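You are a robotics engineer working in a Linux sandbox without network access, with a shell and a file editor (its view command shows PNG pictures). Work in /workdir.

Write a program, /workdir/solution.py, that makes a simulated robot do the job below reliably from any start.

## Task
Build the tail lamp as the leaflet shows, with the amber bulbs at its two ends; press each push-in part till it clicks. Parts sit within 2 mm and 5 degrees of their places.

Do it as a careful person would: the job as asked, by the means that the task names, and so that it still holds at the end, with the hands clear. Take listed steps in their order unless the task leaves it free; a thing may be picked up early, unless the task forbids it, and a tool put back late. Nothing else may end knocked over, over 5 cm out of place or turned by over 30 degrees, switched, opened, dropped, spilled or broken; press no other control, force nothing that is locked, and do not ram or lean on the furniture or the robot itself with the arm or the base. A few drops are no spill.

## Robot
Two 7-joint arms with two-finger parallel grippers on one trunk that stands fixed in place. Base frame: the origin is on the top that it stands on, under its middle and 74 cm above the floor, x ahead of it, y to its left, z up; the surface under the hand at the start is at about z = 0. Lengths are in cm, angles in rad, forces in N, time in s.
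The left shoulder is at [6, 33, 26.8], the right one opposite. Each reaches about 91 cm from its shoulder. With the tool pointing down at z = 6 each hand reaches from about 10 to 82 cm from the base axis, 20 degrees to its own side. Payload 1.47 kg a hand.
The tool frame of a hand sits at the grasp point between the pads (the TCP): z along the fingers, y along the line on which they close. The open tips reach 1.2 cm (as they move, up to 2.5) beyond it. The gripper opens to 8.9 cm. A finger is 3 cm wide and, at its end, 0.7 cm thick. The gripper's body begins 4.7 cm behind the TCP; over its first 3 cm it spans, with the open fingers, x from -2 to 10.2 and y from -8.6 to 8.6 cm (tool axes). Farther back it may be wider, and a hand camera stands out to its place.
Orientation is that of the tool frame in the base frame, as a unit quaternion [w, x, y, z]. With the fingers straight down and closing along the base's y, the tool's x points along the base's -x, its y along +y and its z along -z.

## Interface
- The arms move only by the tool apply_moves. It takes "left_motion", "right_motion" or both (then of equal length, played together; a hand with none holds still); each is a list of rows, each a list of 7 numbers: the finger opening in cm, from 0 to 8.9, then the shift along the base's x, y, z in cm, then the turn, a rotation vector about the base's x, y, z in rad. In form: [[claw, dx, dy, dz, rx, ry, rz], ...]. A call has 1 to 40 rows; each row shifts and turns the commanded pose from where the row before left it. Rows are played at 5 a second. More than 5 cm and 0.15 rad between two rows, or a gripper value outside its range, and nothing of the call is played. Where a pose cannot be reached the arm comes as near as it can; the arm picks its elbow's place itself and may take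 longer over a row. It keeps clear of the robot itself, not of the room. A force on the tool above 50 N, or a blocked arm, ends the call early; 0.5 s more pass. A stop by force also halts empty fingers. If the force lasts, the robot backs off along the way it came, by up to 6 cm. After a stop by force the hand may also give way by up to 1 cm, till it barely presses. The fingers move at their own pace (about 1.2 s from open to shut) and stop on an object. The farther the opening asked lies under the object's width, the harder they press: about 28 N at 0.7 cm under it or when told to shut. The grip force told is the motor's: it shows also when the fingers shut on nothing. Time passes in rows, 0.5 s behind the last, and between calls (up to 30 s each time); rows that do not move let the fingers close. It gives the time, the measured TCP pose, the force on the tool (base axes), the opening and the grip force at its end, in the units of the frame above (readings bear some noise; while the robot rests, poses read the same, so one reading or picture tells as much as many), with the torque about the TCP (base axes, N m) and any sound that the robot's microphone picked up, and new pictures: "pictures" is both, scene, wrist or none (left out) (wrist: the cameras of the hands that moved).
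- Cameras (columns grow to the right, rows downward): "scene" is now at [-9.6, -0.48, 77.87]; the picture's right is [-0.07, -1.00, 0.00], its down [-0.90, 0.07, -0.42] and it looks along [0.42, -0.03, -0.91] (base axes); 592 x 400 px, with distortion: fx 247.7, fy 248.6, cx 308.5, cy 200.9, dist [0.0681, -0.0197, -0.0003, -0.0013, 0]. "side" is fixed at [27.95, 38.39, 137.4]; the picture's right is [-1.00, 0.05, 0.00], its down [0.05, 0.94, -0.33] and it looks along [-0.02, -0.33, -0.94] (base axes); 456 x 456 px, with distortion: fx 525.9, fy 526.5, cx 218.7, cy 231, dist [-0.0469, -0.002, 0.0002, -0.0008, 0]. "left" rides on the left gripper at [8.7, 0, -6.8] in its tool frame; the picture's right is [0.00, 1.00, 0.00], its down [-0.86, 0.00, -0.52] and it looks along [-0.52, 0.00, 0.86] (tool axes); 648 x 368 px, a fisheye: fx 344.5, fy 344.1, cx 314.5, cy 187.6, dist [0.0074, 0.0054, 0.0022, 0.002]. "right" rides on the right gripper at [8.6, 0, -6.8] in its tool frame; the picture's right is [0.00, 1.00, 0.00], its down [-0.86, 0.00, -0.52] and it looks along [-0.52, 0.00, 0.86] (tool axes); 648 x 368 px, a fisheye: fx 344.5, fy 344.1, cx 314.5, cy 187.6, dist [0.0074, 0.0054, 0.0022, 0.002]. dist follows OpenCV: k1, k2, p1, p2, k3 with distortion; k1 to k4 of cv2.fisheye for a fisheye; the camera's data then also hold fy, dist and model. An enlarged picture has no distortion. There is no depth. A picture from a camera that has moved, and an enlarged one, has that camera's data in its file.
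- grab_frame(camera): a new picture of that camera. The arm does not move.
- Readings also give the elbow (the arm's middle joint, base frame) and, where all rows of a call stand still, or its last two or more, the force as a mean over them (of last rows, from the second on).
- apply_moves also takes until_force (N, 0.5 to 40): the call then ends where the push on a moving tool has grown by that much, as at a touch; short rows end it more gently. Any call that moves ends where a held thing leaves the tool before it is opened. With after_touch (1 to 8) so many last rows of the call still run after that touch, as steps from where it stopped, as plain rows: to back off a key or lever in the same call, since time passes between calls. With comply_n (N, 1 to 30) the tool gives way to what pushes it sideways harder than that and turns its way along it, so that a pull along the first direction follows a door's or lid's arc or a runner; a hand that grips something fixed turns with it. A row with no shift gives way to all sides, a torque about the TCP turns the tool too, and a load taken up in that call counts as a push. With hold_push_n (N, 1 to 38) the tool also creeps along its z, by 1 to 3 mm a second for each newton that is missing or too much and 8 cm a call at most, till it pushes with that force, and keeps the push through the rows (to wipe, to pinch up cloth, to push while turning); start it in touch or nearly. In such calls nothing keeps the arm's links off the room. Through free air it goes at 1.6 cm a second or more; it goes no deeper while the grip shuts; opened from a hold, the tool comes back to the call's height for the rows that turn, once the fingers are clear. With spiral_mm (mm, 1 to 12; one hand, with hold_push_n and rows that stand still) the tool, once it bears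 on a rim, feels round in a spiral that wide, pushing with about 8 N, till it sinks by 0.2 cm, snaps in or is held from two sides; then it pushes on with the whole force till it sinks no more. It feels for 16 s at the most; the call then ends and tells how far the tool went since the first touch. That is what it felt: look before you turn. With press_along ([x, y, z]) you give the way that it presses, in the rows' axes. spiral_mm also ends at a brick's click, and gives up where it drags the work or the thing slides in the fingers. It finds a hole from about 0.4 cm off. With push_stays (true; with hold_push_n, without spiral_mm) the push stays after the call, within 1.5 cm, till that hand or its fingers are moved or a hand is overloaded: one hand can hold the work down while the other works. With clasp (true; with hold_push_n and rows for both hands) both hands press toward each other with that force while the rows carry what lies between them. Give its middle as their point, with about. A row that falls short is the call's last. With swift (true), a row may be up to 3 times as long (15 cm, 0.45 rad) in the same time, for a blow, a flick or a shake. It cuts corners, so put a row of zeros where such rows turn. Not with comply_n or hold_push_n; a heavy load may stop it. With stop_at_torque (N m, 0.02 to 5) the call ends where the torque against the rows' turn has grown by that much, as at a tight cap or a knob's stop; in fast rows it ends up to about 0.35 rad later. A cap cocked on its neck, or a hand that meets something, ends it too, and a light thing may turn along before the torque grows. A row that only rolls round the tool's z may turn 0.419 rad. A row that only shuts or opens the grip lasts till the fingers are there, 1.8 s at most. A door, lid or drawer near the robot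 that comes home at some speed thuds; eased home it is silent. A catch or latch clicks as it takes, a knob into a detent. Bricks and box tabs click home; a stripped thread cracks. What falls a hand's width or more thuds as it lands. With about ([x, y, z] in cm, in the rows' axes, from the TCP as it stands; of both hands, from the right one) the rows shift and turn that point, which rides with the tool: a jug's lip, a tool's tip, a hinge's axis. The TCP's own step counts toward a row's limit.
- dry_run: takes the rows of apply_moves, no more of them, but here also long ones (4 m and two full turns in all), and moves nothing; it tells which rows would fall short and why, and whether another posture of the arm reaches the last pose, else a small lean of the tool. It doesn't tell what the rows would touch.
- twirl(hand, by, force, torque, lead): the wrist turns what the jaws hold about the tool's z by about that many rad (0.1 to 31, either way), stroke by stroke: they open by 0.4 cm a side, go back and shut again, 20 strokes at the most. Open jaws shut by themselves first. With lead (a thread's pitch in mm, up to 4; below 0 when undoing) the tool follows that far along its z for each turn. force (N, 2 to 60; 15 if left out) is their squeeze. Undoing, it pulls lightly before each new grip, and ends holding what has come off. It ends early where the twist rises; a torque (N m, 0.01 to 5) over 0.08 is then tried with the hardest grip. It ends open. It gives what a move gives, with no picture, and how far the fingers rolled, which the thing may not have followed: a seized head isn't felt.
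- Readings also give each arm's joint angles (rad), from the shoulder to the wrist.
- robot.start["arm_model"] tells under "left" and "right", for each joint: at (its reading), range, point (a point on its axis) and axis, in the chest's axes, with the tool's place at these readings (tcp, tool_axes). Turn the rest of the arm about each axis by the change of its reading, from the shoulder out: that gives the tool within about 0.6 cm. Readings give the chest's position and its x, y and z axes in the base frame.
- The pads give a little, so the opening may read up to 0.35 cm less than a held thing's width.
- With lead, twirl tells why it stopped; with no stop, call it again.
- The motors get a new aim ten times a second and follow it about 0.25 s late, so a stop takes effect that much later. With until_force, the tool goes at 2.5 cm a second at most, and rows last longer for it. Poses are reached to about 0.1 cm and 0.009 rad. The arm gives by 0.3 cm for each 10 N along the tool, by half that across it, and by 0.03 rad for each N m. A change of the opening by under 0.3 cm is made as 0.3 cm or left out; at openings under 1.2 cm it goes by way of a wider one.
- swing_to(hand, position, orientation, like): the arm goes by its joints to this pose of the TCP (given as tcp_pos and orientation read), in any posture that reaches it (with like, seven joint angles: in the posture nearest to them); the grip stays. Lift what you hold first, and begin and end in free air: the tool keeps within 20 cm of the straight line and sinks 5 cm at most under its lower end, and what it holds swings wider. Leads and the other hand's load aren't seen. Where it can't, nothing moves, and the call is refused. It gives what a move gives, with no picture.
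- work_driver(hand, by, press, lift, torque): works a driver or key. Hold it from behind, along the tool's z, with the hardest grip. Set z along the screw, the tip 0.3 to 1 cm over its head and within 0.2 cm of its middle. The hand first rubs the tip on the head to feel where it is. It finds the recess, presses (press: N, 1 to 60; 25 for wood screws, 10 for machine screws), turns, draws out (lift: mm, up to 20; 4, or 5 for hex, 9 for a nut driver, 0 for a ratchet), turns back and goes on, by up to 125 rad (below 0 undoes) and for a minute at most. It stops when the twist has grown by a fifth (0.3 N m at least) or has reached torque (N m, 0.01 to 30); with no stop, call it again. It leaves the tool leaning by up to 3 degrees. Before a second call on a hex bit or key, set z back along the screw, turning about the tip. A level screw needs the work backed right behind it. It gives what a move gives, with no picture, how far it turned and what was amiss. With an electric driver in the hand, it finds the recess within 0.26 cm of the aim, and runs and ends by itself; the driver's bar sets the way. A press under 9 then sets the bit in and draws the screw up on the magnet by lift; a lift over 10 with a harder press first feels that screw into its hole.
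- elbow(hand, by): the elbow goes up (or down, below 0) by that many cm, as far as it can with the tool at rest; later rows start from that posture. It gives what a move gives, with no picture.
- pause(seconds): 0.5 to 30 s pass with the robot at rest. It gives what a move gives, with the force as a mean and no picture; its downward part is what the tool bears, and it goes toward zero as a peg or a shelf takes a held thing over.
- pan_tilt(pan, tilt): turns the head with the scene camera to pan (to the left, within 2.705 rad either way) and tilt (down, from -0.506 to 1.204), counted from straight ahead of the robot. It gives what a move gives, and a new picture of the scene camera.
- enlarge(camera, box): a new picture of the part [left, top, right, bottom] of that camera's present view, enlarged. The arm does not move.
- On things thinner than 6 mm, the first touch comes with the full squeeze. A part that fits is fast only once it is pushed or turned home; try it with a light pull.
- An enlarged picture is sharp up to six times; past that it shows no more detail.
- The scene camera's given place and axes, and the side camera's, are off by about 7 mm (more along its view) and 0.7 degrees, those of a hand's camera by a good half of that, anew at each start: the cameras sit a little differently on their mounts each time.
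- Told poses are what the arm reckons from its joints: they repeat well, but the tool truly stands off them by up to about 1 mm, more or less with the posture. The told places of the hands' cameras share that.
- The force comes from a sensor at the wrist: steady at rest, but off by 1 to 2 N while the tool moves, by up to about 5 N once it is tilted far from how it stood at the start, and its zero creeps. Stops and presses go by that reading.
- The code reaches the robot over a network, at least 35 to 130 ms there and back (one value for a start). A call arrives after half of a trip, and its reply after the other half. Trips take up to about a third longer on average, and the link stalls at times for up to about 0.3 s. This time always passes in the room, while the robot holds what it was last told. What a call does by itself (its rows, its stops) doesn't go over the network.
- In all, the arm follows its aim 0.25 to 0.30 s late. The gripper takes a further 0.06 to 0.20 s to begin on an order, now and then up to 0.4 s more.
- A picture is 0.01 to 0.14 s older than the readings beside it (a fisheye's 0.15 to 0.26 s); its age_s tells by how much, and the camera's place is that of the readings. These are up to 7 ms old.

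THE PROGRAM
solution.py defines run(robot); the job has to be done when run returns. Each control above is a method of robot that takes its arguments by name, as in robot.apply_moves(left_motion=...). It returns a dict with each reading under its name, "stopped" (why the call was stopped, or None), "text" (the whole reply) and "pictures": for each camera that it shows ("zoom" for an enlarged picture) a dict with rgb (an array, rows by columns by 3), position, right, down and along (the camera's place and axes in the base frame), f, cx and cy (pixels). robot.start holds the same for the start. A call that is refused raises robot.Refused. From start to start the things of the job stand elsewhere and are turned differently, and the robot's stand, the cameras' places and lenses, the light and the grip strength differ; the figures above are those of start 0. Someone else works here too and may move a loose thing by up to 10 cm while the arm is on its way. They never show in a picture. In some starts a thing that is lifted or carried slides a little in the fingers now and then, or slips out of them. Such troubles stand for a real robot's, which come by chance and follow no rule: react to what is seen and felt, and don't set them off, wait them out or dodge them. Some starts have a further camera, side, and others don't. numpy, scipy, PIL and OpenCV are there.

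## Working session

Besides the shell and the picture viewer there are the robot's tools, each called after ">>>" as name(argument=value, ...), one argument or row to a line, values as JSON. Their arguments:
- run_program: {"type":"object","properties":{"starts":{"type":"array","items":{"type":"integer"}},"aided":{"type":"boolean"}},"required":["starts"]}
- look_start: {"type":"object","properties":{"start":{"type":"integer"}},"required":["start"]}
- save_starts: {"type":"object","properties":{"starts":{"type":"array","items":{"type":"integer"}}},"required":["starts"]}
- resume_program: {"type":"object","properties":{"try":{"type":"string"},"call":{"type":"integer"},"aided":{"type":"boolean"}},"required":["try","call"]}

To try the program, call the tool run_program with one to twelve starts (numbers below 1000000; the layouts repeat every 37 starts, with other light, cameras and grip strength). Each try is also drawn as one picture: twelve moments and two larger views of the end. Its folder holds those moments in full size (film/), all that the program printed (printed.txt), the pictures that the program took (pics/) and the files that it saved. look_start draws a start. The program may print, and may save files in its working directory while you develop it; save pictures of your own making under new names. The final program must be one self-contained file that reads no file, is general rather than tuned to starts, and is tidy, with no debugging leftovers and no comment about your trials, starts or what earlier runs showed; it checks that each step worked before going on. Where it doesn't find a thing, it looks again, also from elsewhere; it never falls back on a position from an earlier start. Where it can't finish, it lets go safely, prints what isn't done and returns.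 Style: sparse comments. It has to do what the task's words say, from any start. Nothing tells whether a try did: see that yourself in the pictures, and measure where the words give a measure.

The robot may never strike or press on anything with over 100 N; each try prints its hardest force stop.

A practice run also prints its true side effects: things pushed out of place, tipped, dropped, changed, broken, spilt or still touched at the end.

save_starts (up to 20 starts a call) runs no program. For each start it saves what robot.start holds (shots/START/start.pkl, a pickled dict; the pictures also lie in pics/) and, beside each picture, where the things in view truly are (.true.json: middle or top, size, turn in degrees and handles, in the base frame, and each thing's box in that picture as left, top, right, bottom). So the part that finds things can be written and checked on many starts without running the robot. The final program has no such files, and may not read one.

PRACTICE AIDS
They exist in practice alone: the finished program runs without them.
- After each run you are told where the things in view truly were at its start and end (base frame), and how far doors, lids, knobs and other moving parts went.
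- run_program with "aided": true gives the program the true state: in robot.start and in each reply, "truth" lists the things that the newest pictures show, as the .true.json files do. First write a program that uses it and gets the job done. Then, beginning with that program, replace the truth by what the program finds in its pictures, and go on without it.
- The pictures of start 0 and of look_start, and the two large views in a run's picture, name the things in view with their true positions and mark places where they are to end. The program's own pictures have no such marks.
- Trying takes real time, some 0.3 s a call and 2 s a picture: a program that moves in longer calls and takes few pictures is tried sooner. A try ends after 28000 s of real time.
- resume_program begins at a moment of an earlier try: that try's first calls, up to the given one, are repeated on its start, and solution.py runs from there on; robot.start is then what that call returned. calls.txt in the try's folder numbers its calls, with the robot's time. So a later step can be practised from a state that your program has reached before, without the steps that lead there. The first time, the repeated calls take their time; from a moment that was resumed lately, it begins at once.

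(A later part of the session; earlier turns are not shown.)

>>> run_program(
  starts=[74,75,81,82,84,87,88,89,90,91,92,93],
)

```text
start 74: the program ran to its end; ended at 1492 s after 789 calls; force stops 0; side effects: none; picture: runs/026_start74/film.png
truly, at the start (base frame, cm): tail lamp housing middle [25.2, -4.4, 1.9], turned 155.0 degrees; reflector cup middle [38.7, 29.3, 1.8], turned -94.0 degrees; reflector cup middle [42.8, 26.2, 1.8], turned -90.0 degrees; reflector cup middle [35.8, 33.2, 1.8], turned -90.0 degrees; reflector cup middle [41.6, 18.0, 1.8], turned 106.0 degrees; steel collar middle [22.8, 23.7, 2.2], turned -90.0 degrees; steel collar middle [25.0, 20.2, 1.5], turned 111.0 degrees; amber bulb middle [28.8, 23.7, 3.0], turned -90.0 degrees; clear bulb middle [30.8, 33.2, 2.8], turned 51.0 degrees; clear bulb middle [28.8, 28.7, 3.0], turned -90.0 degrees; amber bulb middle [31.4, 15.3, 2.8], turned 148.0 degrees; small plate bulb middle [35.8, 18.7, 2.3], turned -90.0 degrees; red lens middle [43.6, -25.7, 3.2], turned 89.0 degrees; indicator lens middle [33.9, -28.3, 3.2], turned -83.0 degrees; indicator lens middle [35.0, -37.0, 3.2], turned -83.0 degrees; small plate lens middle [41.7, -38.6, 2.5], turned 65.0 degrees
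truly, at the end (base frame, cm): tail lamp housing middle [25.2, -4.4, 1.9], turned 155.0 degrees; reflector cup middle [27.7, -5.6, 3.7], turned 13.0 degrees; reflector cup middle [22.8, -3.2, 3.7], turned 122.0 degrees; reflector cup middle [16.9, -0.4, 3.7], turned -125.0 degrees; reflector cup middle [33.7, -8.4, 3.7], turned 34.0 degrees; steel collar middle [12.2, 1.7, 2.7], turned 93.0 degrees; steel collar middle [38.2, -10.5, 2.7], turned -80.0 degrees; amber bulb middle [33.6, -8.4, 4.8], turned 154.0 degrees; clear bulb middle [27.7, -5.6, 4.8], turned 155.0 degrees; clear bulb middle [22.7, -3.2, 4.8], turned -25.0 degrees; amber bulb middle [16.8, -0.4, 4.8], turned -25.0 degrees; small plate bulb middle [27.5, 0.4, 4.1], turned -24.0 degrees; red lens middle [25.2, -4.4, 5.1], turned 155.0 degrees; indicator lens middle [33.6, -8.4, 5.1], turned -25.0 degrees; indicator lens middle [16.8, -0.4, 5.1], turned -25.0 degrees; small plate lens middle [27.5, 0.4, 4.4], turned -25.0 degrees
735 calls 147 pics 1708s cpu 119s 212MB | 735:The tail lamp is built.

start 75: the program ran to its end; ended at 1832 s after 942 calls; force stops 0; side effects: none; picture: runs/026_start75/film.png
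truly, at the start (base frame, cm): tail lamp housing middle [25.4, -5.7, 1.9], turned 33.0 degrees; reflector cup middle [44.5, 38.0, 1.5], turned 81.0 degrees; reflector cup middle [46.2, 22.5, 1.8], turned -54.0 degrees; reflector cup middle [34.3, 38.0, 1.5], turned -27.0 degrees; reflector cup middle [32.6, 20.4, 1.8], turned -5.0 degrees; steel collar middle [47.9, 15.7, 0.6], turned -101.0 degrees; steel collar middle [32.8, 15.4, 2.0], turned -15.0 degrees; amber bulb middle [26.2, 22.7, 2.8], turned -72.0 degrees; clear bulb middle [28.8, 33.7, 3.0], turned -90.0 degrees; clear bulb middle [32.0, 29.8, 2.8], turned -171.0 degrees; amber bulb middle [25.1, 12.9, 1.0], turned 171.0 degrees; small plate bulb middle [39.8, 15.7, 2.1], turned 75.0 degrees; red lens middle [44.8, -32.5, 3.2], turned -93.0 degrees; indicator lens middle [36.1, -27.8, 3.2], turned -116.0 degrees; indicator lens middle [47.8, -48.0, 2.8], turned -34.0 degrees; small plate lens middle [39.4, -45.7, 2.5], turned -129.0 degrees
truly, at the end (base frame, cm): tail lamp housing middle [25.4, -5.7, 1.9], turned 33.0 degrees; reflector cup middle [27.7, -4.2, 3.7], turned 174.0 degrees; reflector cup middle [23.1, -7.2, 3.7], turned -152.0 degrees; reflector cup middle [33.3, -0.6, 3.7], turned -86.0 degrees; reflector cup middle [17.6, -10.7, 3.7], turned 19.0 degrees; steel collar middle [37.5, 2.1, 2.7], turned 66.0 degrees; steel collar middle [13.3, -13.5, 2.7], turned -54.0 degrees; amber bulb middle [17.6, -10.7, 4.8], turned -149.0 degrees; clear bulb middle [23.1, -7.2, 4.8], turned 33.0 degrees; clear bulb middle [27.7, -4.2, 4.8], turned 33.0 degrees; amber bulb middle [33.2, -0.6, 4.8], turned 33.0 degrees; small plate bulb middle [28.3, -10.1, 4.1], turned -148.0 degrees; red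 lens middle [25.4, -5.7, 5.1], turned 33.0 degrees; indicator lens middle [33.2, -0.6, 5.1], turned 33.0 degrees; indicator lens middle [17.6, -10.7, 5.1], turned 34.0 degrees; small plate lens middle [28.3, -10.1, 4.4], turned -147.0 degrees
874 calls 157 pics 1885s cpu 168s 205MB | 560:grommet slipped out. 874:The tail lamp is built.

start 81: the program ran to its end; ended at 1627 s after 841 calls; force stops 0; side effects: none; picture: runs/026_start81/film.png
truly, at the start (base frame, cm): tail lamp housing middle [25.9, 1.3, 1.9], turned 161.0 degrees; reflector cup middle [47.7, 32.1, 1.5], turned 106.0 degrees; reflector cup middle [44.5, 24.0, 1.8], turned -127.0 degrees; reflector cup middle [33.6, 40.3, 1.8], turned 53.0 degrees; reflector cup middle [35.8, 31.2, 1.8], turned -90.0 degrees; steel collar middle [17.9, 27.8, 1.1], turned -33.0 degrees; steel collar middle [19.7, 19.0, 0.6], turned 11.0 degrees; amber bulb middle [28.8, 28.7, 3.0], turned -90.0 degrees; clear bulb middle [26.3, 41.1, 2.8], turned -105.0 degrees; clear bulb middle [28.8, 33.7, 3.0], turned -90.0 degrees; amber bulb middle [33.1, 23.0, 2.8], turned 66.0 degrees; small plate bulb middle [38.3, 21.6, 2.1], turned -36.0 degrees; red lens middle [41.4, -24.0, 3.2], turned -81.0 degrees; indicator lens middle [27.4, -21.2, 3.2], turned 48.0 degrees; indicator lens middle [33.2, -35.6, 3.2], turned -65.0 degrees; small plate lens middle [40.4, -41.9, 1.3], turned -17.0 degrees
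truly, at the end (base frame, cm): tail lamp housing middle [25.9, 1.3, 1.9], turned 161.0 degrees; reflector cup middle [28.6, 0.4, 3.7], turned 89.0 degrees; reflector cup middle [34.8, -1.7, 3.7], turned 150.0 degrees; reflector cup middle [23.4, 2.2, 3.7], turned 41.0 degrees; reflector cup middle [17.1, 4.3, 3.7], turned 73.0 degrees; steel collar middle [39.5, -3.3, 2.7], turned -57.0 degrees; steel collar middle [12.3, 5.8, 2.7], turned 138.0 degrees; amber bulb middle [34.7, -1.7, 4.8], turned 161.0 degrees; clear bulb middle [23.3, 2.2, 4.8], turned -20.0 degrees; clear bulb middle [28.5, 0.4, 4.8], turned -18.0 degrees; amber bulb middle [17.1, 4.3, 4.8], turned -18.0 degrees; small plate bulb middle [27.6, 6.3, 4.1], turned 159.0 degrees; red lens middle [25.9, 1.3, 5.1], turned -19.0 degrees; indicator lens middle [17.1, 4.3, 5.1], turned -19.0 degrees; indicator lens middle [34.7, -1.7, 5.1], turned 161.0 degrees; small plate lens middle [27.6, 6.3, 4.4], turned -18.0 degrees
783 calls 147 pics 1778s cpu 154s 226MB | 523:round reflector cannot be fitted as it is held. 710:steel collar cannot be fitted as it is held. 783:The tail lamp is built.

start 82: the program ran to its end; ended at 1459 s after 753 calls; force stops 0; side effects: none; picture: runs/026_start82/film.png
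truly, at the start (base frame, cm): tail lamp housing middle [36.8, 4.1, 1.9], turned -89.0 degrees; reflector cup middle [46.2, 47.2, 1.5], turned -132.0 degrees; reflector cup middle [47.8, 37.2, 1.4], turned 23.0 degrees; reflector cup middle [43.8, 29.1, 1.8], turned -34.0 degrees; reflector cup middle [34.2, 46.7, 1.8], turned 77.0 degrees; steel collar middle [32.2, 26.2, 2.0], turned 15.0 degrees; steel collar middle [32.1, 36.5, 2.0], turned -135.0 degrees; amber bulb middle [28.8, 33.7, 3.0], turned -90.0 degrees; clear bulb middle [28.8, 43.7, 3.0], turned -90.0 degrees; clear bulb middle [28.8, 38.7, 3.0], turned -90.0 degrees; amber bulb middle [26.9, 25.9, 2.8], turned 154.0 degrees; small plate bulb middle [31.7, 30.5, 2.1], turned 161.0 degrees; red lens middle [47.9, -24.4, 3.0], turned 175.0 degrees; indicator lens middle [28.5, -29.8, 3.2], turned 133.0 degrees; indicator lens middle [46.3, -35.8, 2.9], turned 84.0 degrees; small plate lens middle [40.6, -16.2, 2.5], turned 84.0 degrees
truly, at the end (base frame, cm): tail lamp housing middle [36.8, 4.1, 1.9], turned -89.0 degrees; reflector cup middle [37.0, -5.1, 3.7], turned -98.0 degrees; reflector cup middle [36.9, 1.3, 3.7], turned -38.0 degrees; reflector cup middle [36.7, 6.9, 3.7], turned -157.0 degrees; reflector cup middle [36.7, 13.4, 3.7], turned 108.0 degrees; steel collar middle [37.1, -10.2, 2.7], turned 19.0 degrees; steel collar middle [36.6, 18.4, 2.7], turned 90.0 degrees; amber bulb middle [36.6, 13.4, 4.8], turned 90.0 degrees; clear bulb middle [36.9, 1.4, 4.8], turned -89.0 degrees; clear bulb middle [36.8, 6.9, 4.8], turned 91.0 degrees; amber bulb middle [37.0, -5.2, 4.8], turned -91.0 degrees; small plate bulb middle [31.5, 4.0, 4.1], turned 92.0 degrees; red lens middle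 [36.8, 4.1, 5.1], turned 91.0 degrees; indicator lens middle [36.6, 13.4, 5.1], turned -89.0 degrees; indicator lens middle [37.0, -5.2, 5.1], turned -89.0 degrees; small plate lens middle [31.5, 4.0, 4.4], turned -89.0 degrees
698 calls 134 pics 1630s cpu 107s 206MB | 698:The tail lamp is built.

start 84: the program ran to its end; ended at 2069 s after 1013 calls; force stops 0; side effects: none; picture: runs/026_start84/film.png
truly, at the start (base frame, cm): tail lamp housing middle [29.5, -4.9, 1.9], turned -177.0 degrees; reflector cup middle [44.2, 36.4, 1.8], turned -19.0 degrees; reflector cup middle [47.6, 21.9, 1.5], turned -76.0 degrees; reflector cup middle [35.8, 33.2, 1.8], turned -90.0 degrees; reflector cup middle [37.3, 14.3, 1.5], turned -107.0 degrees; steel collar middle [38.6, 21.4, 2.0], turned -135.0 degrees; steel collar middle [22.7, 20.3, 2.0], turned -78.0 degrees; amber bulb middle [28.8, 23.7, 3.0], turned -90.0 degrees; clear bulb middle [28.8, 33.7, 3.0], turned -90.0 degrees; clear bulb middle [26.3, 28.1, 2.8], turned 1.0 degrees; amber bulb middle [24.9, 9.7, 1.0], turned 60.0 degrees; small plate bulb middle [30.7, 13.7, 0.6], turned -6.0 degrees; red lens middle [46.1, -27.4, 3.0], turned -90.0 degrees; indicator lens middle [34.7, -26.6, 3.2], turned 89.0 degrees; indicator lens middle [34.7, -38.6, 3.2], turned -86.0 degrees; small plate lens middle [16.3, -33.3, 1.3], turned 109.0 degrees
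truly, at the end (base frame, cm): tail lamp housing middle [29.5, -4.9, 1.9], turned -177.0 degrees; reflector cup middle [38.8, -4.4, 3.7], turned 48.0 degrees; reflector cup middle [32.3, -4.7, 3.7], turned -11.0 degrees; reflector cup middle [20.3, -5.4, 3.7], turned -65.0 degrees; reflector cup middle [26.8, -5.1, 3.7], turned 138.0 degrees; steel collar middle [43.8, -4.0, 2.7], turned -166.0 degrees; steel collar middle [15.2, -5.7, 2.7], turned 11.0 degrees; amber bulb middle [38.8, -4.3, 4.8], turned -176.0 degrees; clear bulb middle [32.3, -4.7, 4.8], turned -180.0 degrees; clear bulb middle [26.8, -5.0, 4.8], turned -177.0 degrees; amber bulb middle [20.2, -5.4, 4.8], turned 3.0 degrees; small plate bulb middle [29.2, 0.4, 4.1], turned 4.0 degrees; red lens middle [29.5, -4.9, 5.1], turned 3.0 degrees; indicator lens middle [38.8, -4.3, 5.1], turned -177.0 degrees; indicator lens middle [20.2, -5.4, 5.1], turned 3.0 degrees; small plate lens middle [29.2, 0.4, 4.4], turned -177.0 degrees
940 calls 172 pics 2073s cpu 206s 228MB | 239:fingers missed amber bulb. 401:a pose is out of reach. 685:arm did not get where it should. 940:The tail lamp is built.

start 87: the program ran to its end; ended at 1621 s after 843 calls; force stops 0; side effects: none; picture: runs/026_start87/film.png
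truly, at the start (base frame, cm): tail lamp housing middle [32.6, 7.4, 1.9], turned 90.0 degrees; reflector cup middle [47.0, 47.3, 1.4], turned -29.0 degrees; reflector cup middle [47.7, 33.7, 1.5], turned 32.0 degrees; reflector cup middle [35.8, 43.2, 1.8], turned -90.0 degrees; reflector cup middle [35.8, 36.2, 1.8], turned -90.0 degrees; steel collar middle [20.1, 26.6, 2.0], turned -174.0 degrees; steel collar middle [26.1, 25.7, 2.0], turned 23.0 degrees; amber bulb middle [28.8, 33.7, 3.0], turned -90.0 degrees; clear bulb middle [30.1, 46.6, 2.8], turned 130.0 degrees; clear bulb middle [28.8, 38.7, 3.0], turned -90.0 degrees; amber bulb middle [33.5, 29.1, 2.8], turned -97.0 degrees; small plate bulb middle [37.0, 27.5, 2.1], turned -170.0 degrees; red lens middle [47.6, -35.8, 2.8], turned 20.0 degrees; indicator lens middle [36.6, -13.1, 2.8], turned 175.0 degrees; indicator lens middle [44.9, -14.3, 2.9], turned 123.0 degrees; small plate lens middle [33.1, -40.2, 1.3], turned 7.0 degrees
truly, at the end (base frame, cm): tail lamp housing middle [32.6, 7.4, 1.9], turned 90.0 degrees; reflector cup middle [32.7, 4.6, 3.7], turned 140.0 degrees; reflector cup middle [32.7, -2.0, 3.7], turned -105.0 degrees; reflector cup middle [32.6, 10.1, 3.7], turned -3.0 degrees; reflector cup middle [32.6, 16.7, 3.7], turned -151.0 degrees; steel collar middle [32.7, -6.9, 2.7], turned 152.0 degrees; steel collar middle [32.5, 21.7, 2.7], turned -1.0 degrees; amber bulb middle [32.7, -1.9, 4.8], turned -90.0 degrees; clear bulb middle [32.6, 4.7, 4.8], turned -90.0 degrees; clear bulb middle [32.6, 10.2, 4.8], turned 91.0 degrees; amber bulb middle [32.5, 16.7, 4.8], turned -88.0 degrees; small plate bulb middle [37.9, 7.4, 4.1], turned -91.0 degrees; red lens middle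 [32.6, 7.4, 5.1], turned -90.0 degrees; indicator lens middle [32.7, -1.9, 5.1], turned -89.0 degrees; indicator lens middle [32.5, 16.7, 5.1], turned -90.0 degrees; small plate lens middle [37.9, 7.4, 4.4], turned -90.0 degrees
784 calls 151 pics 1731s cpu 134s 226MB | 593:hand met something on its way down. 630:fingers missed grommet. 784:The tail lamp is built.

start 88: the program ran to its end; ended at 1599 s after 852 calls; force stops 0; side effects: none; picture: runs/026_start88/film.png
truly, at the start (base frame, cm): tail lamp housing middle [35.4, -9.3, 1.9], turned -88.0 degrees; reflector cup middle [47.6, 29.8, 1.5], turned -163.0 degrees; reflector cup middle [42.8, 21.2, 1.8], turned -90.0 degrees; reflector cup middle [34.7, 32.1, 1.8], turned -72.0 degrees; reflector cup middle [35.8, 21.2, 1.8], turned -90.0 degrees; steel collar middle [25.4, 19.2, 2.0], turned -77.0 degrees; steel collar middle [24.4, 9.3, 1.1], turned 24.0 degrees; amber bulb middle [28.8, 18.7, 3.0], turned -90.0 degrees; clear bulb middle [25.8, 29.2, 2.8], turned -87.0 degrees; clear bulb middle [28.8, 23.7, 3.0], turned -90.0 degrees; amber bulb middle [32.7, 11.5, 1.9], turned 53.0 degrees; small plate bulb middle [45.2, 14.0, 2.1], turned -101.0 degrees; red lens middle [46.2, -38.7, 3.2], turned -6.0 degrees; indicator lens middle [34.2, -33.0, 3.2], turned -90.0 degrees; indicator lens middle [34.3, -41.8, 3.2], turned -90.0 degrees; small plate lens middle [41.7, -31.8, 2.5], turned 11.0 degrees
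truly, at the end (base frame, cm): tail lamp housing middle [35.4, -9.3, 1.9], turned -88.0 degrees; reflector cup middle [35.8, -18.6, 3.7], turned -73.0 degrees; reflector cup middle [35.1, 0.0, 3.7], turned -164.0 degrees; reflector cup middle [35.6, -12.1, 3.7], turned 80.0 degrees; reflector cup middle [35.4, -6.5, 3.7], turned -108.0 degrees; steel collar middle [34.9, 5.0, 2.7], turned 15.0 degrees; steel collar middle [36.0, -23.6, 2.7], turned -4.0 degrees; amber bulb middle [35.1, 0.0, 4.8], turned 93.0 degrees; clear bulb middle [35.3, -6.5, 4.8], turned -90.0 degrees; clear bulb middle [35.5, -12.0, 4.8], turned 90.0 degrees; amber bulb middle [35.8, -18.6, 4.8], turned 92.0 degrees; small plate bulb middle [30.1, -9.5, 4.1], turned -88.0 degrees; red lens middle [35.4, -9.3, 5.1], turned -88.0 degrees; indicator lens middle [35.1, 0.0, 5.1], turned 92.0 degrees; indicator lens middle [35.8, -18.5, 5.1], turned 92.0 degrees; small plate lens middle [30.1, -9.5, 4.4], turned -88.0 degrees
778 calls 142 pics 1729s cpu 107s 239MB | 422:red lens slipped out. 778:The tail lamp is built.

start 89: the program ran to its end; ended at 1445 s after 726 calls; force stops 0; side effects: none; picture: runs/026_start89/film.png
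truly, at the start (base frame, cm): tail lamp housing middle [31.2, 7.6, 1.9], turned -1.0 degrees; reflector cup middle [42.9, 28.0, 1.8], turned 81.0 degrees; reflector cup middle [47.6, 38.0, 1.5], turned -73.0 degrees; reflector cup middle [32.5, 48.2, 1.4], turned 38.0 degrees; reflector cup middle [35.8, 36.2, 1.8], turned -90.0 degrees; steel collar middle [41.9, 48.0, 1.1], turned -41.0 degrees; steel collar middle [34.5, 23.9, 0.6], turned -159.0 degrees; amber bulb middle [28.8, 33.7, 3.0], turned -90.0 degrees; clear bulb middle [25.7, 47.9, 1.9], turned 34.0 degrees; clear bulb middle [28.8, 38.7, 3.0], turned -90.0 degrees; amber bulb middle [28.8, 28.7, 3.0], turned -90.0 degrees; small plate bulb middle [31.5, 25.3, 2.1], turned 167.0 degrees; red lens middle [46.6, -15.3, 3.0], turned -88.0 degrees; indicator lens middle [34.5, -17.7, 3.2], turned -85.0 degrees; indicator lens middle [38.0, -31.8, 3.2], turned 111.0 degrees; small plate lens middle [20.9, -17.2, 2.5], turned -172.0 degrees
truly, at the end (base frame, cm): tail lamp housing middle [31.2, 7.6, 1.9], turned -1.0 degrees; reflector cup middle [21.9, 7.9, 3.7], turned -72.0 degrees; reflector cup middle [28.4, 7.6, 3.7], turned 107.0 degrees; reflector cup middle [33.9, 7.5, 3.7], turned 144.0 degrees; reflector cup middle [40.5, 7.4, 3.7], turned 52.0 degrees; steel collar middle [16.9, 7.9, 2.7], turned -60.0 degrees; steel collar middle [45.5, 7.2, 2.7], turned -165.0 degrees; amber bulb middle [40.5, 7.4, 4.8], turned 175.0 degrees; clear bulb middle [28.5, 7.7, 4.8], turned -2.0 degrees; clear bulb middle [34.0, 7.6, 4.8], turned -2.0 degrees; amber bulb middle [21.9, 7.9, 4.8], turned 179.0 degrees; small plate bulb middle [31.1, 2.3, 4.1], turned -3.0 degrees; red lens middle [31.2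, 7.6, 5.1], turned 179.0 degrees; indicator lens middle [21.9, 7.9, 5.1], turned -1.0 degrees; indicator lens middle [40.5, 7.4, 5.1], turned -1.0 degrees; small plate lens middle [31.1, 2.3, 4.4], turned -1.0 degrees
677 calls 133 pics 1598s cpu 109s 204MB | 677:The tail lamp is built.

start 90: the program ran to its end; ended at 1716 s after 895 calls; force stops 0; side effects: none; picture: runs/026_start90/film.png
truly, at the start (base frame, cm): tail lamp housing middle [24.6, 3.6, 1.9], turned 146.0 degrees; reflector cup middle [46.9, 46.5, 1.5], turned 45.0 degrees; reflector cup middle [44.0, 27.8, 1.8], turned 107.0 degrees; reflector cup middle [35.8, 43.2, 1.8], turned -90.0 degrees; reflector cup middle [35.8, 36.2, 1.8], turned -90.0 degrees; steel collar middle [20.5, 27.6, 2.0], turned -123.0 degrees; steel collar middle [26.0, 26.4, 2.0], turned -162.0 degrees; amber bulb middle [25.9, 37.3, 1.9], turned -136.0 degrees; clear bulb middle [28.8, 43.7, 3.0], turned -90.0 degrees; clear bulb middle [28.8, 38.7, 3.0], turned -90.0 degrees; amber bulb middle [32.4, 27.3, 2.8], turned -151.0 degrees; small plate bulb middle [35.8, 28.7, 2.3], turned -90.0 degrees; red lens middle [42.7, -22.4, 3.2], turned -93.0 degrees; indicator lens middle [18.0, -19.9, 2.9], turned -172.0 degrees; indicator lens middle [33.6, -28.0, 3.2], turned -93.0 degrees; small plate lens middle [38.8, -35.9, 2.5], turned 68.0 degrees
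truly, at the end (base frame, cm): tail lamp housing middle [24.6, 3.6, 1.9], turned 146.0 degrees; reflector cup middle [16.9, 8.8, 3.7], turned -96.0 degrees; reflector cup middle [32.3, -1.7, 3.7], turned 66.0 degrees; reflector cup middle [26.9, 2.1, 3.7], turned 163.0 degrees; reflector cup middle [22.4, 5.1, 3.7], turned -118.0 degrees; steel collar middle [12.7, 11.6, 2.7], turned -149.0 degrees; steel collar middle [36.5, -4.4, 2.7], turned 154.0 degrees; amber bulb middle [16.9, 8.8, 4.8], turned -34.0 degrees; clear bulb middle [22.3, 5.1, 4.8], turned 146.0 degrees; clear bulb middle [26.9, 2.0, 4.8], turned -34.0 degrees; amber bulb middle [32.3, -1.6, 4.8], turned -33.0 degrees; small plate bulb middle [27.5, 8.0, 4.1], turned 148.0 degrees; red lens middle [24.6, 3.6, 5.1], turned -34.0 degrees; indicator lens middle [16.9, 8.8, 5.1], turned 146.0 degrees; indicator lens middle [32.3, -1.6, 5.1], turned 146.0 degrees; small plate lens middle [27.5, 8.0, 4.4], turned -34.0 degrees
835 calls 156 pics 1845s cpu 183s 206MB | 835:The tail lamp is built.

start 91: the program ran to its end; ended at 1791 s after 866 calls; force stops 0; side effects: none; picture: runs/026_start91/film.png
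truly, at the start (base frame, cm): tail lamp housing middle [35.0, 7.1, 1.9], turned 174.0 degrees; reflector cup middle [51.2, 28.7, 1.8], turned -33.0 degrees; reflector cup middle [27.4, 24.0, 1.4], turned -16.0 degrees; reflector cup middle [47.6, 46.2, 1.8], turned 105.0 degrees; reflector cup middle [40.8, 36.2, 1.8], turned -90.0 degrees; steel collar middle [52.6, 38.0, 1.1], turned 6.0 degrees; steel collar middle [35.8, 24.1, 0.6], turned 6.0 degrees; amber bulb middle [33.8, 33.7, 3.0], turned -90.0 degrees; clear bulb middle [33.8, 43.7, 3.0], turned -90.0 degrees; clear bulb middle [36.9, 38.6, 1.9], turned 88.0 degrees; amber bulb middle [26.5, 30.3, 2.8], turned -27.0 degrees; small plate bulb middle [37.0, 28.7, 2.1], turned 106.0 degrees; red lens middle [47.8, -19.0, 3.2], turned -100.0 degrees; indicator lens middle [37.6, -15.3, 3.2], turned -132.0 degrees; indicator lens middle [23.5, -28.3, 2.9], turned -175.0 degrees; small plate lens middle [45.1, -27.6, 2.5], turned -179.0 degrees
truly, at the end (base frame, cm): tail lamp housing middle [35.0, 7.1, 1.9], turned 174.0 degrees; reflector cup middle [37.8, 6.8, 3.7], turned -100.0 degrees; reflector cup middle [32.3, 7.4, 3.7], turned 97.0 degrees; reflector cup middle [44.3, 6.1, 3.7], turned 16.0 degrees; reflector cup middle [25.8, 8.0, 3.7], turned -155.0 degrees; steel collar middle [49.2, 5.7, 2.7], turned 73.0 degrees; steel collar middle [20.8, 8.5, 2.7], turned 51.0 degrees; amber bulb middle [44.3, 6.2, 4.8], turned -6.0 degrees; clear bulb middle [37.8, 6.8, 4.8], turned -5.0 degrees; clear bulb middle [32.3, 7.4, 4.8], turned -4.0 degrees; amber bulb middle [25.8, 8.0, 4.8], turned -7.0 degrees; small plate bulb middle [35.6, 12.4, 4.1], turned -12.0 degrees; red lens middle [35.0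, 7.1, 5.1], turned -6.0 degrees; indicator lens middle [25.8, 8.0, 5.1], turned 175.0 degrees; indicator lens middle [44.3, 6.2, 5.1], turned -6.0 degrees; small plate lens middle [35.6, 12.4, 4.4], turned -6.0 degrees
813 calls 167 pics 1917s cpu 214s 229MB | 535:round reflector slipped out. 572:fingers find no way to round reflector. 590:fingers find no way to round reflector. 599:GAVE UP 813:The tail lamp is built.

start 92: the program ran to its end; ended at 1680 s after 861 calls; force stops 0; side effects: none; picture: runs/026_start92/film.png
truly, at the start (base frame, cm): tail lamp housing middle [35.5, 2.2, 1.9], turned -88.0 degrees; reflector cup middle [47.8, 38.2, 1.8], turned -90.0 degrees; reflector cup middle [49.7, 25.7, 1.8], turned 114.0 degrees; reflector cup middle [40.8, 38.2, 1.8], turned -90.0 degrees; reflector cup middle [40.8, 31.2, 1.8], turned -90.0 degrees; steel collar middle [35.4, 31.3, 2.0], turned 165.0 degrees; steel collar middle [47.4, 33.2, 2.0], turned -169.0 degrees; amber bulb middle [24.5, 26.8, 2.8], turned 15.0 degrees; clear bulb middle [35.2, 41.6, 2.8], turned 158.0 degrees; clear bulb middle [35.7, 37.3, 2.8], turned 23.0 degrees; amber bulb middle [31.7, 21.8, 2.8], turned -114.0 degrees; small plate bulb middle [38.9, 25.0, 2.1], turned 89.0 degrees; red lens middle [52.6, -34.5, 3.1], turned -140.0 degrees; indicator lens middle [38.1, -23.6, 3.2], turned 19.0 degrees; indicator lens middle [39.1, -32.2, 3.2], turned -97.0 degrees; small plate lens middle [22.1, -24.1, 1.3], turned -67.0 degrees
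truly, at the end (base frame, cm): tail lamp housing middle [35.5, 2.2, 1.9], turned -88.0 degrees; reflector cup middle [35.7, -0.6, 3.7], turned 108.0 degrees; reflector cup middle [35.2, 11.4, 3.7], turned 22.0 degrees; reflector cup middle [36.0, -7.1, 3.7], turned 167.0 degrees; reflector cup middle [35.5, 4.9, 3.7], turned -44.0 degrees; steel collar middle [36.1, -12.2, 2.7], turned 111.0 degrees; steel collar middle [34.9, 16.5, 2.7], turned -167.0 degrees; amber bulb middle [35.9, -7.1, 4.8], turned 93.0 degrees; clear bulb middle [35.7, -0.6, 4.8], turned 90.0 degrees; clear bulb middle [35.4, 4.9, 4.8], turned -87.0 degrees; amber bulb middle [35.2, 11.5, 4.8], turned -88.0 degrees; small plate bulb middle [30.2, 1.9, 4.1], turned -82.0 degrees; red lens middle [35.5, 2.2, 5.1], turned 92.0 degrees; indicator lens middle [35.9, -7.1, 5.1], turned -88.0 degrees; indicator lens middle [35.2, 11.5, 5.1], turned 92.0 degrees; small plate lens middle [30.2, 1.9, 4.4], turned 92.0 degrees
803 calls 151 pics 1751s cpu 141s 226MB | 282:fingers missed clear bulb. 803:The tail lamp is built.

start 93: the program ran to its end; ended at 1710 s after 866 calls; force stops 0; side effects: none; picture: runs/026_start93/film.png
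truly, at the start (base frame, cm): tail lamp housing middle [33.9, 0.7, 1.9], turned 162.0 degrees; reflector cup middle [47.0, 21.8, 1.8], turned 156.0 degrees; reflector cup middle [52.7, 39.2, 1.5], turned 73.0 degrees; reflector cup middle [38.4, 43.1, 1.5], turned 103.0 degrees; reflector cup middle [40.8, 31.2, 1.8], turned -90.0 degrees; steel collar middle [30.8, 31.3, 2.0], turned -2.0 degrees; steel collar middle [25.4, 28.3, 1.5], turned 82.0 degrees; amber bulb middle [33.8, 28.7, 3.0], turned -90.0 degrees; clear bulb middle [30.7, 37.4, 2.8], turned 135.0 degrees; clear bulb middle [33.8, 33.7, 3.0], turned -90.0 degrees; amber bulb middle [36.8, 22.5, 2.8], turned -34.0 degrees; small plate bulb middle [46.3, 27.0, 2.1], turned -8.0 degrees; red lens middle [48.4, -27.1, 3.2], turned -97.0 degrees; indicator lens middle [38.3, -22.2, 3.2], turned 153.0 degrees; indicator lens middle [39.0, -32.1, 3.2], turned -97.0 degrees; small plate lens middle [46.8, -41.0, 2.5], turned -106.0 degrees
truly, at the end (base frame, cm): tail lamp housing middle [33.9, 0.7, 1.9], turned 162.0 degrees; reflector cup middle [31.3, 1.5, 3.7], turned 95.0 degrees; reflector cup middle [36.6, -0.1, 3.7], turned -5.0 degrees; reflector cup middle [25.1, 3.5, 3.7], turned -6.0 degrees; reflector cup middle [42.8, -2.1, 3.7], turned 1.0 degrees; steel collar middle [47.6, -3.6, 2.7], turned 30.0 degrees; steel collar middle [20.2, 5.0, 2.7], turned -105.0 degrees; amber bulb middle [42.8, -2.1, 4.8], turned -16.0 degrees; clear bulb middle [31.3, 1.5, 4.8], turned 162.0 degrees; clear bulb middle [36.5, -0.1, 4.8], turned -18.0 degrees; amber bulb middle [25.0, 3.5, 4.8], turned -18.0 degrees; small plate bulb middle [36.7, 5.2, 3.5], turned 164.0 degrees; red lens middle [33.9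, 0.7, 5.1], turned -18.0 degrees; indicator lens middle [25.0, 3.5, 5.1], turned 163.0 degrees; indicator lens middle [42.8, -2.1, 5.1], turned -18.0 degrees; small plate lens middle [35.5, 5.8, 4.6], turned 163.0 degrees
809 calls 159 pics 1846s cpu 175s 211MB | 341:fingers find no way to small bulb. 359:fingers find no way to small bulb. 368:GAVE UP 585:grommet cannot be fitted as it is held. 809:The tail lamp is built.
```

```bash
cd /workdir; ls runs/026_start92; cat dev/bias.py | head -30; cat src/d_find.py | sed -n 95,180p; grep -n "small bulb" runs/026_start92/log.txt | cut -c1-220 | tail -9;  grep -n "small bulb" runs/026_start91/log.txt | cut -c1-220 | tail -9
```

```text
calls.txt
film
film.png
log.pkl
log.txt
pics
printed.txt
solution.py
swings.pkl
# where parts really went in, against where they were aimed: housing frame (outward x, y) and tool frame (x, y)
import re,glob,sys,numpy as np,collections,pickle
rows=collections.defaultdict(list)
for f in sorted(sum([glob.glob('/workdir/runs/%03d_start*/log.txt'%int(r)) for r in sys.argv[1].split(',')],[])):
    L=open(f).read().split('\n'); kind=None; PK=pickle.load(open(f[:-3]+'pkl','rb'))
    for i,l in enumerate(L):
        m=re.match(r'< find_held V(\d+) = <([a-z ]+) \[',l)
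        if m: kind=m[2]; V=int(m[1])
        m=re.match(r'> line_up (\w+) \{\[(.*?)\]',l)
        if m: seat=np.array(m[2].split(),float); side=m[1]
        m=re.match(r'< line_up += \[\{\[(.*?)\] t(\d+) y-?\d+\} (\w+)',l)
        if not m: continue
        T=np.array(m[1].split(),float); d=None; n=0
        for k in L[i+1:i+40]:
            if k.startswith('<') or k.startswith('>') or k.startswith('##'): break
            p=re.search(r'-> \[(.*?)\] t',k)
            if p and ('until_force' in k or 'spiral' in k): d=np.array(p[1].split(),float)-T; n+=1
        if d is None or d[2]>.5: continue
        H=PK[V]['housing'][:2,:2]; tool=PK[V]['tool']; ty=tool[:2,1]/np.linalg.norm(tool[:2,1]); tx=np.array([-ty[1],ty[0]])
        h=H.T@d[:2]; h[0]*=np.sign(seat[0]) or 1
        rows[kind+(' end' if abs(seat[0])>9 else '')].append((n>1,*h,tx@d[:2],ty@d[:2],side=='left'))
for k,v in rows.items():
    v=np.array(v,float); s=v[v[:,0]>0]
    print(f'{k:20s} n{len(v):3d} searched {len(s):3d}', 'housing',s[:,1:3].mean(0).round(2),s[:,1:3].std(0).round(2),'tool',s[:,3:5].mean(0).round(2),s[:,3:5].std(0).round(2)) if len(s) else print(k,len(v))
def coarseness(views, T):
    """The width of a pixel at the part, in cm."""
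    return 1 / np.mean([view.scale(T[:3, 3]) for view in views])


def settle(views, kind, T, rough=True):
    """Fits a part to the views, and tells how well its outline shows there."""
    r, pixel = kind.shape.radius, coarseness(views, T)
    spin = 1e-4 if kind.round else 0.2
    if rough:
        T = fit(views, kind.colours, T, (0.3 * r,) * 3 + (0.25, 0.25, spin), (0.14 * r + 2 * pixel, 0.08 * r + 2 * pixel, 0.04 * r + 2 * pixel))
    T = fit(views, kind.looks, T, (0.2, 0.2, 0.2, 0.1, 0.1, spin / 2), (0.06 + 1.5 * pixel, 0.03 + 1.5 * pixel), swell=kind.swell)
    sunk = ramp(move(T, kind.shape.corners)[:, 2].min(), -0.7, -0.3)
    return Part(kind, T, sunk * agreement(views, kind.looks, T, 0.04 + pixel))


def best_twin(views, part):
    """Of the poses with one outline, takes the one at which the ribs, the wedge or the blades show."""
    kind, within = part.kind, 0.02 + coarseness(views, part.pose)
    poses = [part.pose @ twin for twin in kind.twins]
    if not kind.round:
        poses = [fit(views, kind.colours, T, (0.2, 0.2, 0.2, 0.03, 0.03, 0.03), (0.3, 0.15)) for T in poses]
        poses = [fit(views, kind.colours + kind.marks, T, (0.1, 0.1, 0.1, 0.02, 0.02, 0.02), (0.15, 0.1)) for T in poses]
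    scores = np.array([sum(agreement(views, [mark], T, within) for mark in kind.marks) for T in poses])
    if kind.round:
        scores = np.convolve(np.r_[scores[-1], scores, scores[0]], (0.25, 0.5, 0.25), "valid")
    else:
        scores += [0.04 * T[2, 2] for T in poses]
    part.pose, part.scores = poses[scores.argmax()], scores
    return scores.max()


def find(views, kind, places, known, hints=()):
    """Parts of this kind at these places that are none of the known ones, the clearest first."""
    starts = [g for place in places for g in guesses(views, kind, place, 3)]
    best = max([s for s, _ in starts], default=0)
    parts = []
    for s, T in starts + [(0.95 * best, T) for T in hints]:
        if s > max(0.4 * best, 0.08) and not any(Part(kind, T).overlaps(other) for other in known):
            parts.append(settle(views, kind, T))
            parts[-1].raw = (s, parts[-1].score)
            parts[-1].score *= np.sqrt(s)
    found = []
    for part in sorted(parts, key=lambda p: -p.score):
        if not any(part.overlaps(other) for other in known + found):
            found.append(part)
    return found


def find_held(view, arm, thorough):
    """Fits the part that an arm holds; it can only have slid along the pads or turned between them.

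    Unless thorough, the part is kept as it is where the view does not speak against that."""
    tool, part, kind = arm.tool, arm.part, arm.part.kind
    about = tool @ pose(np.clip(move(part.pose, Z * (kind.low + kind.top) / 2), (-1.2, 0, -1), (1.2, 0, fingertip(arm.span) - 0.3)))

    def attempt(step, spread, reaches):
        """The pose fitted from a start that far off, how well it shows, and how likely that makes it."""
        T = nudged(about, np.array(step, float)) @ inv(about) @ tool @ part.pose
        if len(reaches) > 3:
            T = fit([view], kind.colours, T, spread, reaches, about, 0.02, 0.03)
        T = fit([view], kind.looks, T, spread, reaches[-3:], about, 0.02, 0.03)
        score, moved = agreement([view], kind.looks, T, 0.06), inv(about) @ T @ inv(tool @ part.pose) @ about
        return T, score, score - 0.5 * abs(moved[0, 3]) - 0.15 * abs(rotvec(moved[:3, :3])[1])

    still, slid = (0.06, 0.05, 0.08, 0.01, 0.05 if kind.round else 0.02, 0.01), (0.1, 0.05, 0.5, 0.01, 0.15, 0.01)
    T, score, _ = attempt(REST, still, (0.2, 0.1, 0.07))
    others = [attempt(REST, slid, (0.6, 0.35, 0.2, 0.1, 0.07))]
    if score < max(0.8 * part.score, 0.56):
        starts = [(x, z, 0) for x in (-0.35, 0, 0.35) for z in (-0.4, 0, 0.4, 0.8, 1.2, 1.6)]
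        starts += [(0, z, pitch) for z in (0, 0.6) for pitch in (-0.35, 0.35, -0.8, 0.8)]
        others += [attempt((x, 0, z, 0, pitch, 0), slid, (0.4, 0.25, 0.12, 0.07)) for x, z, pitch in starts]
    better = max(others, key=lambda found: found[2])
    if better[2] > score + 0.13:
        T, score, _ = better
    elif not thorough:
        return part
    found = Part(kind, T, score)
    if kind.round and kind.marks and thorough:
        turned = Part(kind, T)
        if best_twin([view], turned) > 0.3:
            found.pose = fit([view], kind.marks, turned.pose, (0.01, 0.01, 0.01, 0.005, 0.005, 0.05), (0.06, 0.04))
    found.pose = inv(tool) @ found.pose
    return found
455:> work_on small bulb {[ 0.  -5.3  2.9] t0 y0}
456:> inspect <small bulb [38.99 24.91  2.13] t1 y-0 s0.55>
462:< find [V80 V81 V82] small bulb = [<small bulb [38.96 24.92  2.18] t2 y0 s0.52>] 0.40/0.82 0.3s
465:< inspect  = [left [V80 V81 V82]] <small bulb [38.96 24.92  2.18] t2 y90 s0.55> 1.4s
466:> sits <small bulb [38.96 24.92  2.18] t2 y90 s0.55> {[ 0.  -5.3  2.9] t0 y0} [V80 V81 V82]
468:< direct <small bulb [38.96 24.92  2.18] t2 y90 s0.55> {[30.25  1.87  2.9 ] t0 y-87} = [0.98 {[0.18 0.36 3.66] t180 y-116} 1.12 {[30.25  1.87  2.7 ] t0 y93}] pitch -0 tip [0.18 0.36 1.16] pick tilt 2 0.2s
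469:> pick left <small bulb [38.96 24.92  2.18] t2 y90 s0.55> {[0.18 0.36 3.66] t180 y-116} 1.12
477:< find_held V83 = <small bulb [ 0.4  -0.03  2.4 ] t180 y-117 s0.73> moved [-0.02 -0.03 -0.01] [-0.   -0.01 -0.02] 0.2s
481:< find_held V84 = <small bulb [ 0.4  -0.03  2.4 ] t180 y-117 s0.73> moved [0. 0. 0.] [0. 0. 0.] 0.7s
406:> work_on small bulb {[ 0.  -5.3  2.9] t0 y0}
407:> inspect <small bulb [36.99 28.54  2.12] t0 y0 s0.58>
412:< find [V73 V74 V75] small bulb = [<small bulb [36.96 28.58  2.17] t0 y-0 s0.56>] 0.39/0.90 0.3s
415:< inspect  = [left [V73 V74 V75]] <small bulb [36.96 28.58  2.17] t0 y105 s0.58> 1.4s
416:> sits <small bulb [36.96 28.58  2.17] t0 y105 s0.58> {[ 0.  -5.3  2.9] t0 y0} [V73 V74 V75]
418:< direct <small bulb [36.96 28.58  2.17] t0 y105 s0.58> {[35.5  12.22  2.9 ] t0 y174} = [0.99 {[ 0.   -0.    3.66] t180 y-87} 1.12 {[35.5  12.22  2.7 ] t0 y-6}] pitch -0 tip [ 0.   -0.    1.16] pick tilt 0 0.3s
419:> pick left <small bulb [36.96 28.58  2.17] t0 y105 s0.58> {[ 0.   -0.    3.66] t180 y-87} 1.12
427:< find_held V76 = <small bulb [0.02 0.06 2.41] t180 y-96 s0.74> moved [0.01 0.06 0.  ] [ 0.   -0.   -0.14] 0.3s
431:< find_held V77 = <small bulb [0.02 0.06 2.41] t180 y-96 s0.74> moved [0. 0. 0.] [0. 0. 0.] 0.1s
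```

```bash
cd /workdir; sed -n 469,500p runs/026_start92/log.txt | cut -c1-190; echo; sed -n 419,450p runs/026_start91/log.txt | cut -c1-190
```

```text
> pick left <small bulb [38.96 24.92  2.18] t2 y90 s0.55> {[0.18 0.36 3.66] t180 y-116} 1.12
  355 apply l [0. 0. 0.]  -> [37.12 24.9  12.72] t0 F[ 0.3  0.6 -0.2] w1.78 g0   
  356 swing l   -> [38.44 25.04 10.57] t2 F[ 0.3  0.6 -0.2] w1.78 g0   
  357 apply l [ 0.01  0.03 -6.  ] until_force=3.5 -> [38.49 25.06  4.58] t2 F[0.2 0.6 0.1] w1.78 g0   
  358 apply l [0. 0. 0.]  -> [38.49 25.07  4.58] t2 F[0.2 0.6 0.1] w1.12 g17   
  359 apply l [0.  0.  7.1]  -> [38.5  25.05 11.66] t2 F[ 0.3  0.6 -0.2] w1.12 g17   
  360 swing l   -> [54.86 10.8  12.06] t0 F[ 0.3  0.5 -0.3] w1.12 g18   
< best_twin [V83] = 0.90  0.1s
< find_held V83 = <small bulb [ 0.4  -0.03  2.4 ] t180 y-117 s0.73> moved [-0.02 -0.03 -0.01] [-0.   -0.01 -0.02] 0.2s
> insert left {[ 0.  -5.3  2.9] t0 y0}
> line_up left {[ 0.  -5.3  2.9] t0 y0} 0
  363 swing l   -> [30.6   1.79 11.66] t1 F[ 0.5  0.6 -0.2] w1.08 g18   
< find_held V84 = <small bulb [ 0.4  -0.03  2.4 ] t180 y-117 s0.73> moved [0. 0. 0.] [0. 0. 0.] 0.7s
< refit_housing [V84] = [{[35.59  2.11  0.  ] t0 y-87} 0.87] moved [ 0.04 -0.01 -0.  ] 0.000 0.2s
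< line_up  = [{[30.68  1.71  6.55] t180 y156} True]  1.0s
  366 apply l [ 0.03  0.01 -5.69] until_force=3.5 -> [30.64  1.7   7.  ] t0 F[ 0.3 -0.7 -0.2] w1.08 g18  STOP  touch 
  367 apply l [0. 0. 0.] hold_push_n=21 -> [30.75  1.62  6.26] t0 F[-1.1  2.8 17.8] w1.08 g18 HEARD snap  
  368 apply l [0. 0. 0.]  -> [30.76  1.52  6.24] t1 F[0.4 0.7 0. ] w1.71 g0   
  369 apply l [ 0.24 -0.3   5.25]  -> [30.72  1.5  10.62] t1 F[ 0.4  0.4 -0.1] w1.71 g0   
< insert  = True  1.0s
< work_on  = True  3.1s
> work_on indicator lens {[-9.3   0.    2.85] t0 y0}
> inspect <indicator lens [ 39.12 -32.22   3.12] t0 y-7 s0.45>
  370 swing l   -> [26.05 33.03 54.3 ] t0 F[ 0.2  0.5 -0.1] w1.71 g0   
  371 swing r   -> [ 37.36 -29.21  16.47] t0 F[-0.5 -1.   0.1] w8.89 g0   
  374 swing r   -> [ 42.63 -32.22  16.44] t0 F[-0.4 -1.  -0.4] w8.89 g0   
  377 swing r   -> [ 37.4  -35.3   16.47] t0 F[-0.5 -1.1 -0.1] w8.89 g0   
< find [V85 V86 V87] indicator lens = [<indicator lens [ 39.12 -32.24   3.16] t0 y-7 s0.54>] 0.40/0.85 0.8s
< best_twin [V85 V86 V87] = 0.36  0.3s
< inspect  = [right [V85 V86 V87]] <indicator lens [ 39.1  -32.23   3.17] t1 y83 s0.45> 1.6s
> sits <indicator lens [ 39.1  -32.23   3.17] t1 y83 s0.45> {[-9.3   0.    2.85] t0 y0} [V85 V86 V87]
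< sits  = False  0.0s

> pick left <small bulb [36.96 28.58  2.17] t0 y105 s0.58> {[ 0.   -0.    3.66] t180 y-87} 1.12
  324 apply l [0. 0. 0.]  -> [35.39 29.41 12.77] t0 F[-0.3 -0.3  0.5] w1.80 g0   
  325 swing l   -> [36.97 28.61 10.51] t1 F[-0.4 -0.5  0.5] w1.80 g0   
  326 apply l [ 0.   -0.01 -5.93] until_force=3.5 -> [36.95 28.6   4.58] t1 F[-0.3 -0.5  0.5] w1.80 g0   
  327 apply l [0. 0. 0.]  -> [36.96 28.6   4.58] t1 F[-0.3 -0.7  0.5] w1.13 g17   
  328 apply l [0.   0.   7.08]  -> [36.98 28.59 11.68] t1 F[-0.3 -0.5  0.4] w1.13 g18   
  329 swing l   -> [48.07 23.87 12.09] t0 F[-0.3 -0.5  0.4] w1.13 g18   
< best_twin [V76] = 1.01  0.1s
< find_held V76 = <small bulb [0.02 0.06 2.41] t180 y-96 s0.74> moved [0.01 0.06 0.  ] [ 0.   -0.   -0.14] 0.3s
> insert left {[ 0.  -5.3  2.9] t0 y0}
> line_up left {[ 0.  -5.3  2.9] t0 y0} 0
  332 swing l   -> [35.58 12.25 11.66] t0 F[-0.1 -0.6  0.6] w1.13 g18   
< find_held V77 = <small bulb [0.02 0.06 2.41] t180 y-96 s0.74> moved [0. 0. 0.] [0. 0. 0.] 0.1s
< refit_housing [V77] = [{[34.97  6.99  0.02] t0 y174} 0.95] moved [0.01 0.04 0.02] 0.000 0.1s
< line_up  = [{[35.57 12.27  6.58] t180 y-102} True]  0.3s
  335 apply l [ 0.    0.06 -5.68] until_force=3.5 -> [35.56 12.28  7.05] t0 F[-0.3 -0.6  0.8] w1.13 g17  STOP  touch 
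  336 apply l [0. 0. 0.] hold_push_n=21 -> [35.52 12.24  6.27] t0 F[-2.   1.1 17.3] w1.13 g18 HEARD snap  
  337 apply l [0. 0. 0.]  -> [35.51 12.24  6.26] t0 F[-0.2 -0.4  0.4] w1.71 g0   
  338 apply l [ 0.31 -0.22  5.24]  -> [35.53 12.22 10.82] t0 F[-0.4 -0.6  0.4] w1.71 g0   
< insert  = True  0.4s
< work_on  = True  2.7s
> work_on indicator lens {[-9.3   0.    2.85] t0 y0}
> inspect <indicator lens [ 23.48 -28.58   2.9 ] t10 y5 s0.46>
  339 swing l   -> [26.02 32.97 54.3 ] t0 F[-0.6 -0.5  0.5] w1.71 g0   
  340 swing r   -> [ 25.54 -24.57  15.89] t17 F[-0.2  0.1  0.2] w8.87 g0   
  343 swing r   -> [ 32.78 -25.25  12.46] t32 F[-0.3  0.1  0.1] w8.87 g0   
  346 swing r   -> [ 26.46 -30.35  16.2 ] t0 F[-0.4  0.1  0.3] w8.87 g0   
< find [V78 V79 V80] indicator lens = [<indicator lens [ 23.47 -28.48   2.95] t11 y6 s0.54>] 0.48/0.78 0.6s
< best_twin [V78 V79 V80] = 0.28  0.3s
< inspect  = [right [V78 V79 V80]] <indicator lens [ 23.44 -28.5    2.94] t11 y5 s0.46> 1.4s
> sits <indicator lens [ 23.44 -28.5    2.94] t11 y5 s0.46> {[-9.3   0.    2.85] t0 y0} [V78 V79 V80]
< sits  = False  0.0s
```

```bash
cd /workdir; for s in 74 75 81 82 84 87 88 89 90 91 92; do echo -n "$s "; awk '/> work_on small bulb/{f=1} /> work_on indicator/{f=0} f' runs/026_start$s/log.txt | grep -E "^< inspect|< find_held.*moved|best_twin \[V[0-9]+\]|hold_push|> pick" | sed -E 's/< inspect.*<small bulb \[[^]]*\] /I:/; s/> pick.*\{\[[^]]*\] /P:/; s/< find_held (V[0-9]+).*\] (t[0-9]+ y-?[0-9]+).*moved \[[^]]*\]/\1:\2/; s/.*hold_push_n=([0-9]+).*(F\[[^]]*\]).*/push\1\2/; s/< best_twin \[V[0-9]+\] = /tw/; s/ +[0-9.]+s$//' | tr -s ' ' | tr '\n' ' ' | cut -c1-330; echo; done; python dev/lv.py 26 91:76,77 92:83,84 c=4 s=480 raw=1 crop=0.35
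```

```text
74 I:t0 y90 s0.48> P:t180 y-174} 1.12 tw0.62 V73:t180 y-172 [-0. -0. 0.04] V74:t180 y-172 [0. 0. 0.] push21F[-1.1 2.7 20.2] 

75 I:t0 y75 s0.60> P:t180 y49} 1.12 tw1.06 V76:t180 y50 [0. 0. 0.01] V77:t180 y50 [0. 0. 0.] push21F[-0.4 3.2 21.2] 

81 I:t8 y140 s0.58> P:t180 y-150} 1.12 tw0.84 V73:t172 y-153 [-0.01 -0.14 -0.06] V74:t172 y-153 [0. 0. 0.] push21F[-2. 1.4 18.2] 

82 I:t1 y170 s0.52> P:t180 y-166} 1.12 tw0.92 V73:t180 y25 [-0. -0. -2.96] V74:t180 y25 [0. 0. 0.] push21F[-2.5 0.6 18.3] 

84 I:t89 y-4 s0.61> P:t90 y55} 1.12 I:t92 y90 s1.00> P:t90 y-125} 1.12 I:t88 y109 s1.00> P:t150 y-175} 1.12 I:t89 y96 s1.00> P:t150 y-170} 1.12 I:t4 y135 s1.00> P:t180 y-151} 1.12 tw0.83 V97:t179 y-155 [-0.01 0.02 -0.06] V98:t179 y-155 [0. 0. 0.] push21F[-1. -0.4 17.8] 

87 I:t1 y5 s0.57> P:t180 y143} 1.12 tw0.86 V73:t180 y137 [ 0. -0.01 -0.09] V74:t180 y137 [0. 0. 0.] push21F[-3.4 1.5 21.4] 

88 I:t1 y75 s0.52> P:t180 y-162} 1.12 tw0.78 V76:t180 y-168 [ 0. 0.01 -0.1 ] V77:t180 y-168 [0. 0. 0.] push21F[-2.5 2.4 19. ] 

89 I:t0 y170 s0.61> P:t180 y-125} 1.12 tw1.01 V73:t180 y-122 [0. 0. 0.04] V74:t180 y-122 [0. 0. 0.] push21F[-2.6 2.5 19.9] 

90 I:t0 y90 s0.56> P:t180 y-168} 1.12 tw0.68 V88:t180 y-166 [ 0. -0. 0.03] V89:t180 y-166 [0. 0. 0.] push21F[-0.8 3.1 21.2] 

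91 I:t0 y105 s0.58> P:t180 y-87} 1.12 tw1.01 V76:t180 y-96 [ 0. -0. -0.14] V77:t180 y-96 [0. 0. 0.] push21F[-2. 1.1 17.3] 

92 I:t2 y90 s0.55> P:t180 y-116} 1.12 tw0.90 V83:t180 y-117 [-0. -0.01 -0.02] V84:t180 y-117 [0. 0. 0.] push21F[-1.1 2.8 17.8] 
Traceback (most recent call last):
  File "/workdir/dev/lv.py", line 30, in <module>
    mont(ims,int(o.get('c',3)),'/workdir/pics/m.png',float(o.get('s',.7)),tags)
    ~~~~^^^^^^^^^^^^^^^^^^^^^^^^^^^^^^^^^^^^^^^^^^^^^^^^^^^^^^^^^^^^^^^^^^^^^^^
  File "/workdir/dev/mont.py", line 11, in mont
    if scale!=1: g=cv2.resize(g,None,fx=scale,fy=scale,interpolation=cv2.INTER_AREA if scale<1 else cv2.INTER_CUBIC)
                   ~~~~~~~~~~^^^^^^^^^^^^^^^^^^^^^^^^^^^^^^^^^^^^^^^^^^^^^^^^^^^^^^^^^^^^^^^^^^^^^^^^^^^^^^^^^^^^^^^
cv2.error: OpenCV(4.12.0) /io/opencv/modules/core/src/alloc.cpp:73: error: (-4:Insufficient memory) Failed to allocate 1160950579200 bytes in function 'OutOfMemoryError'
```

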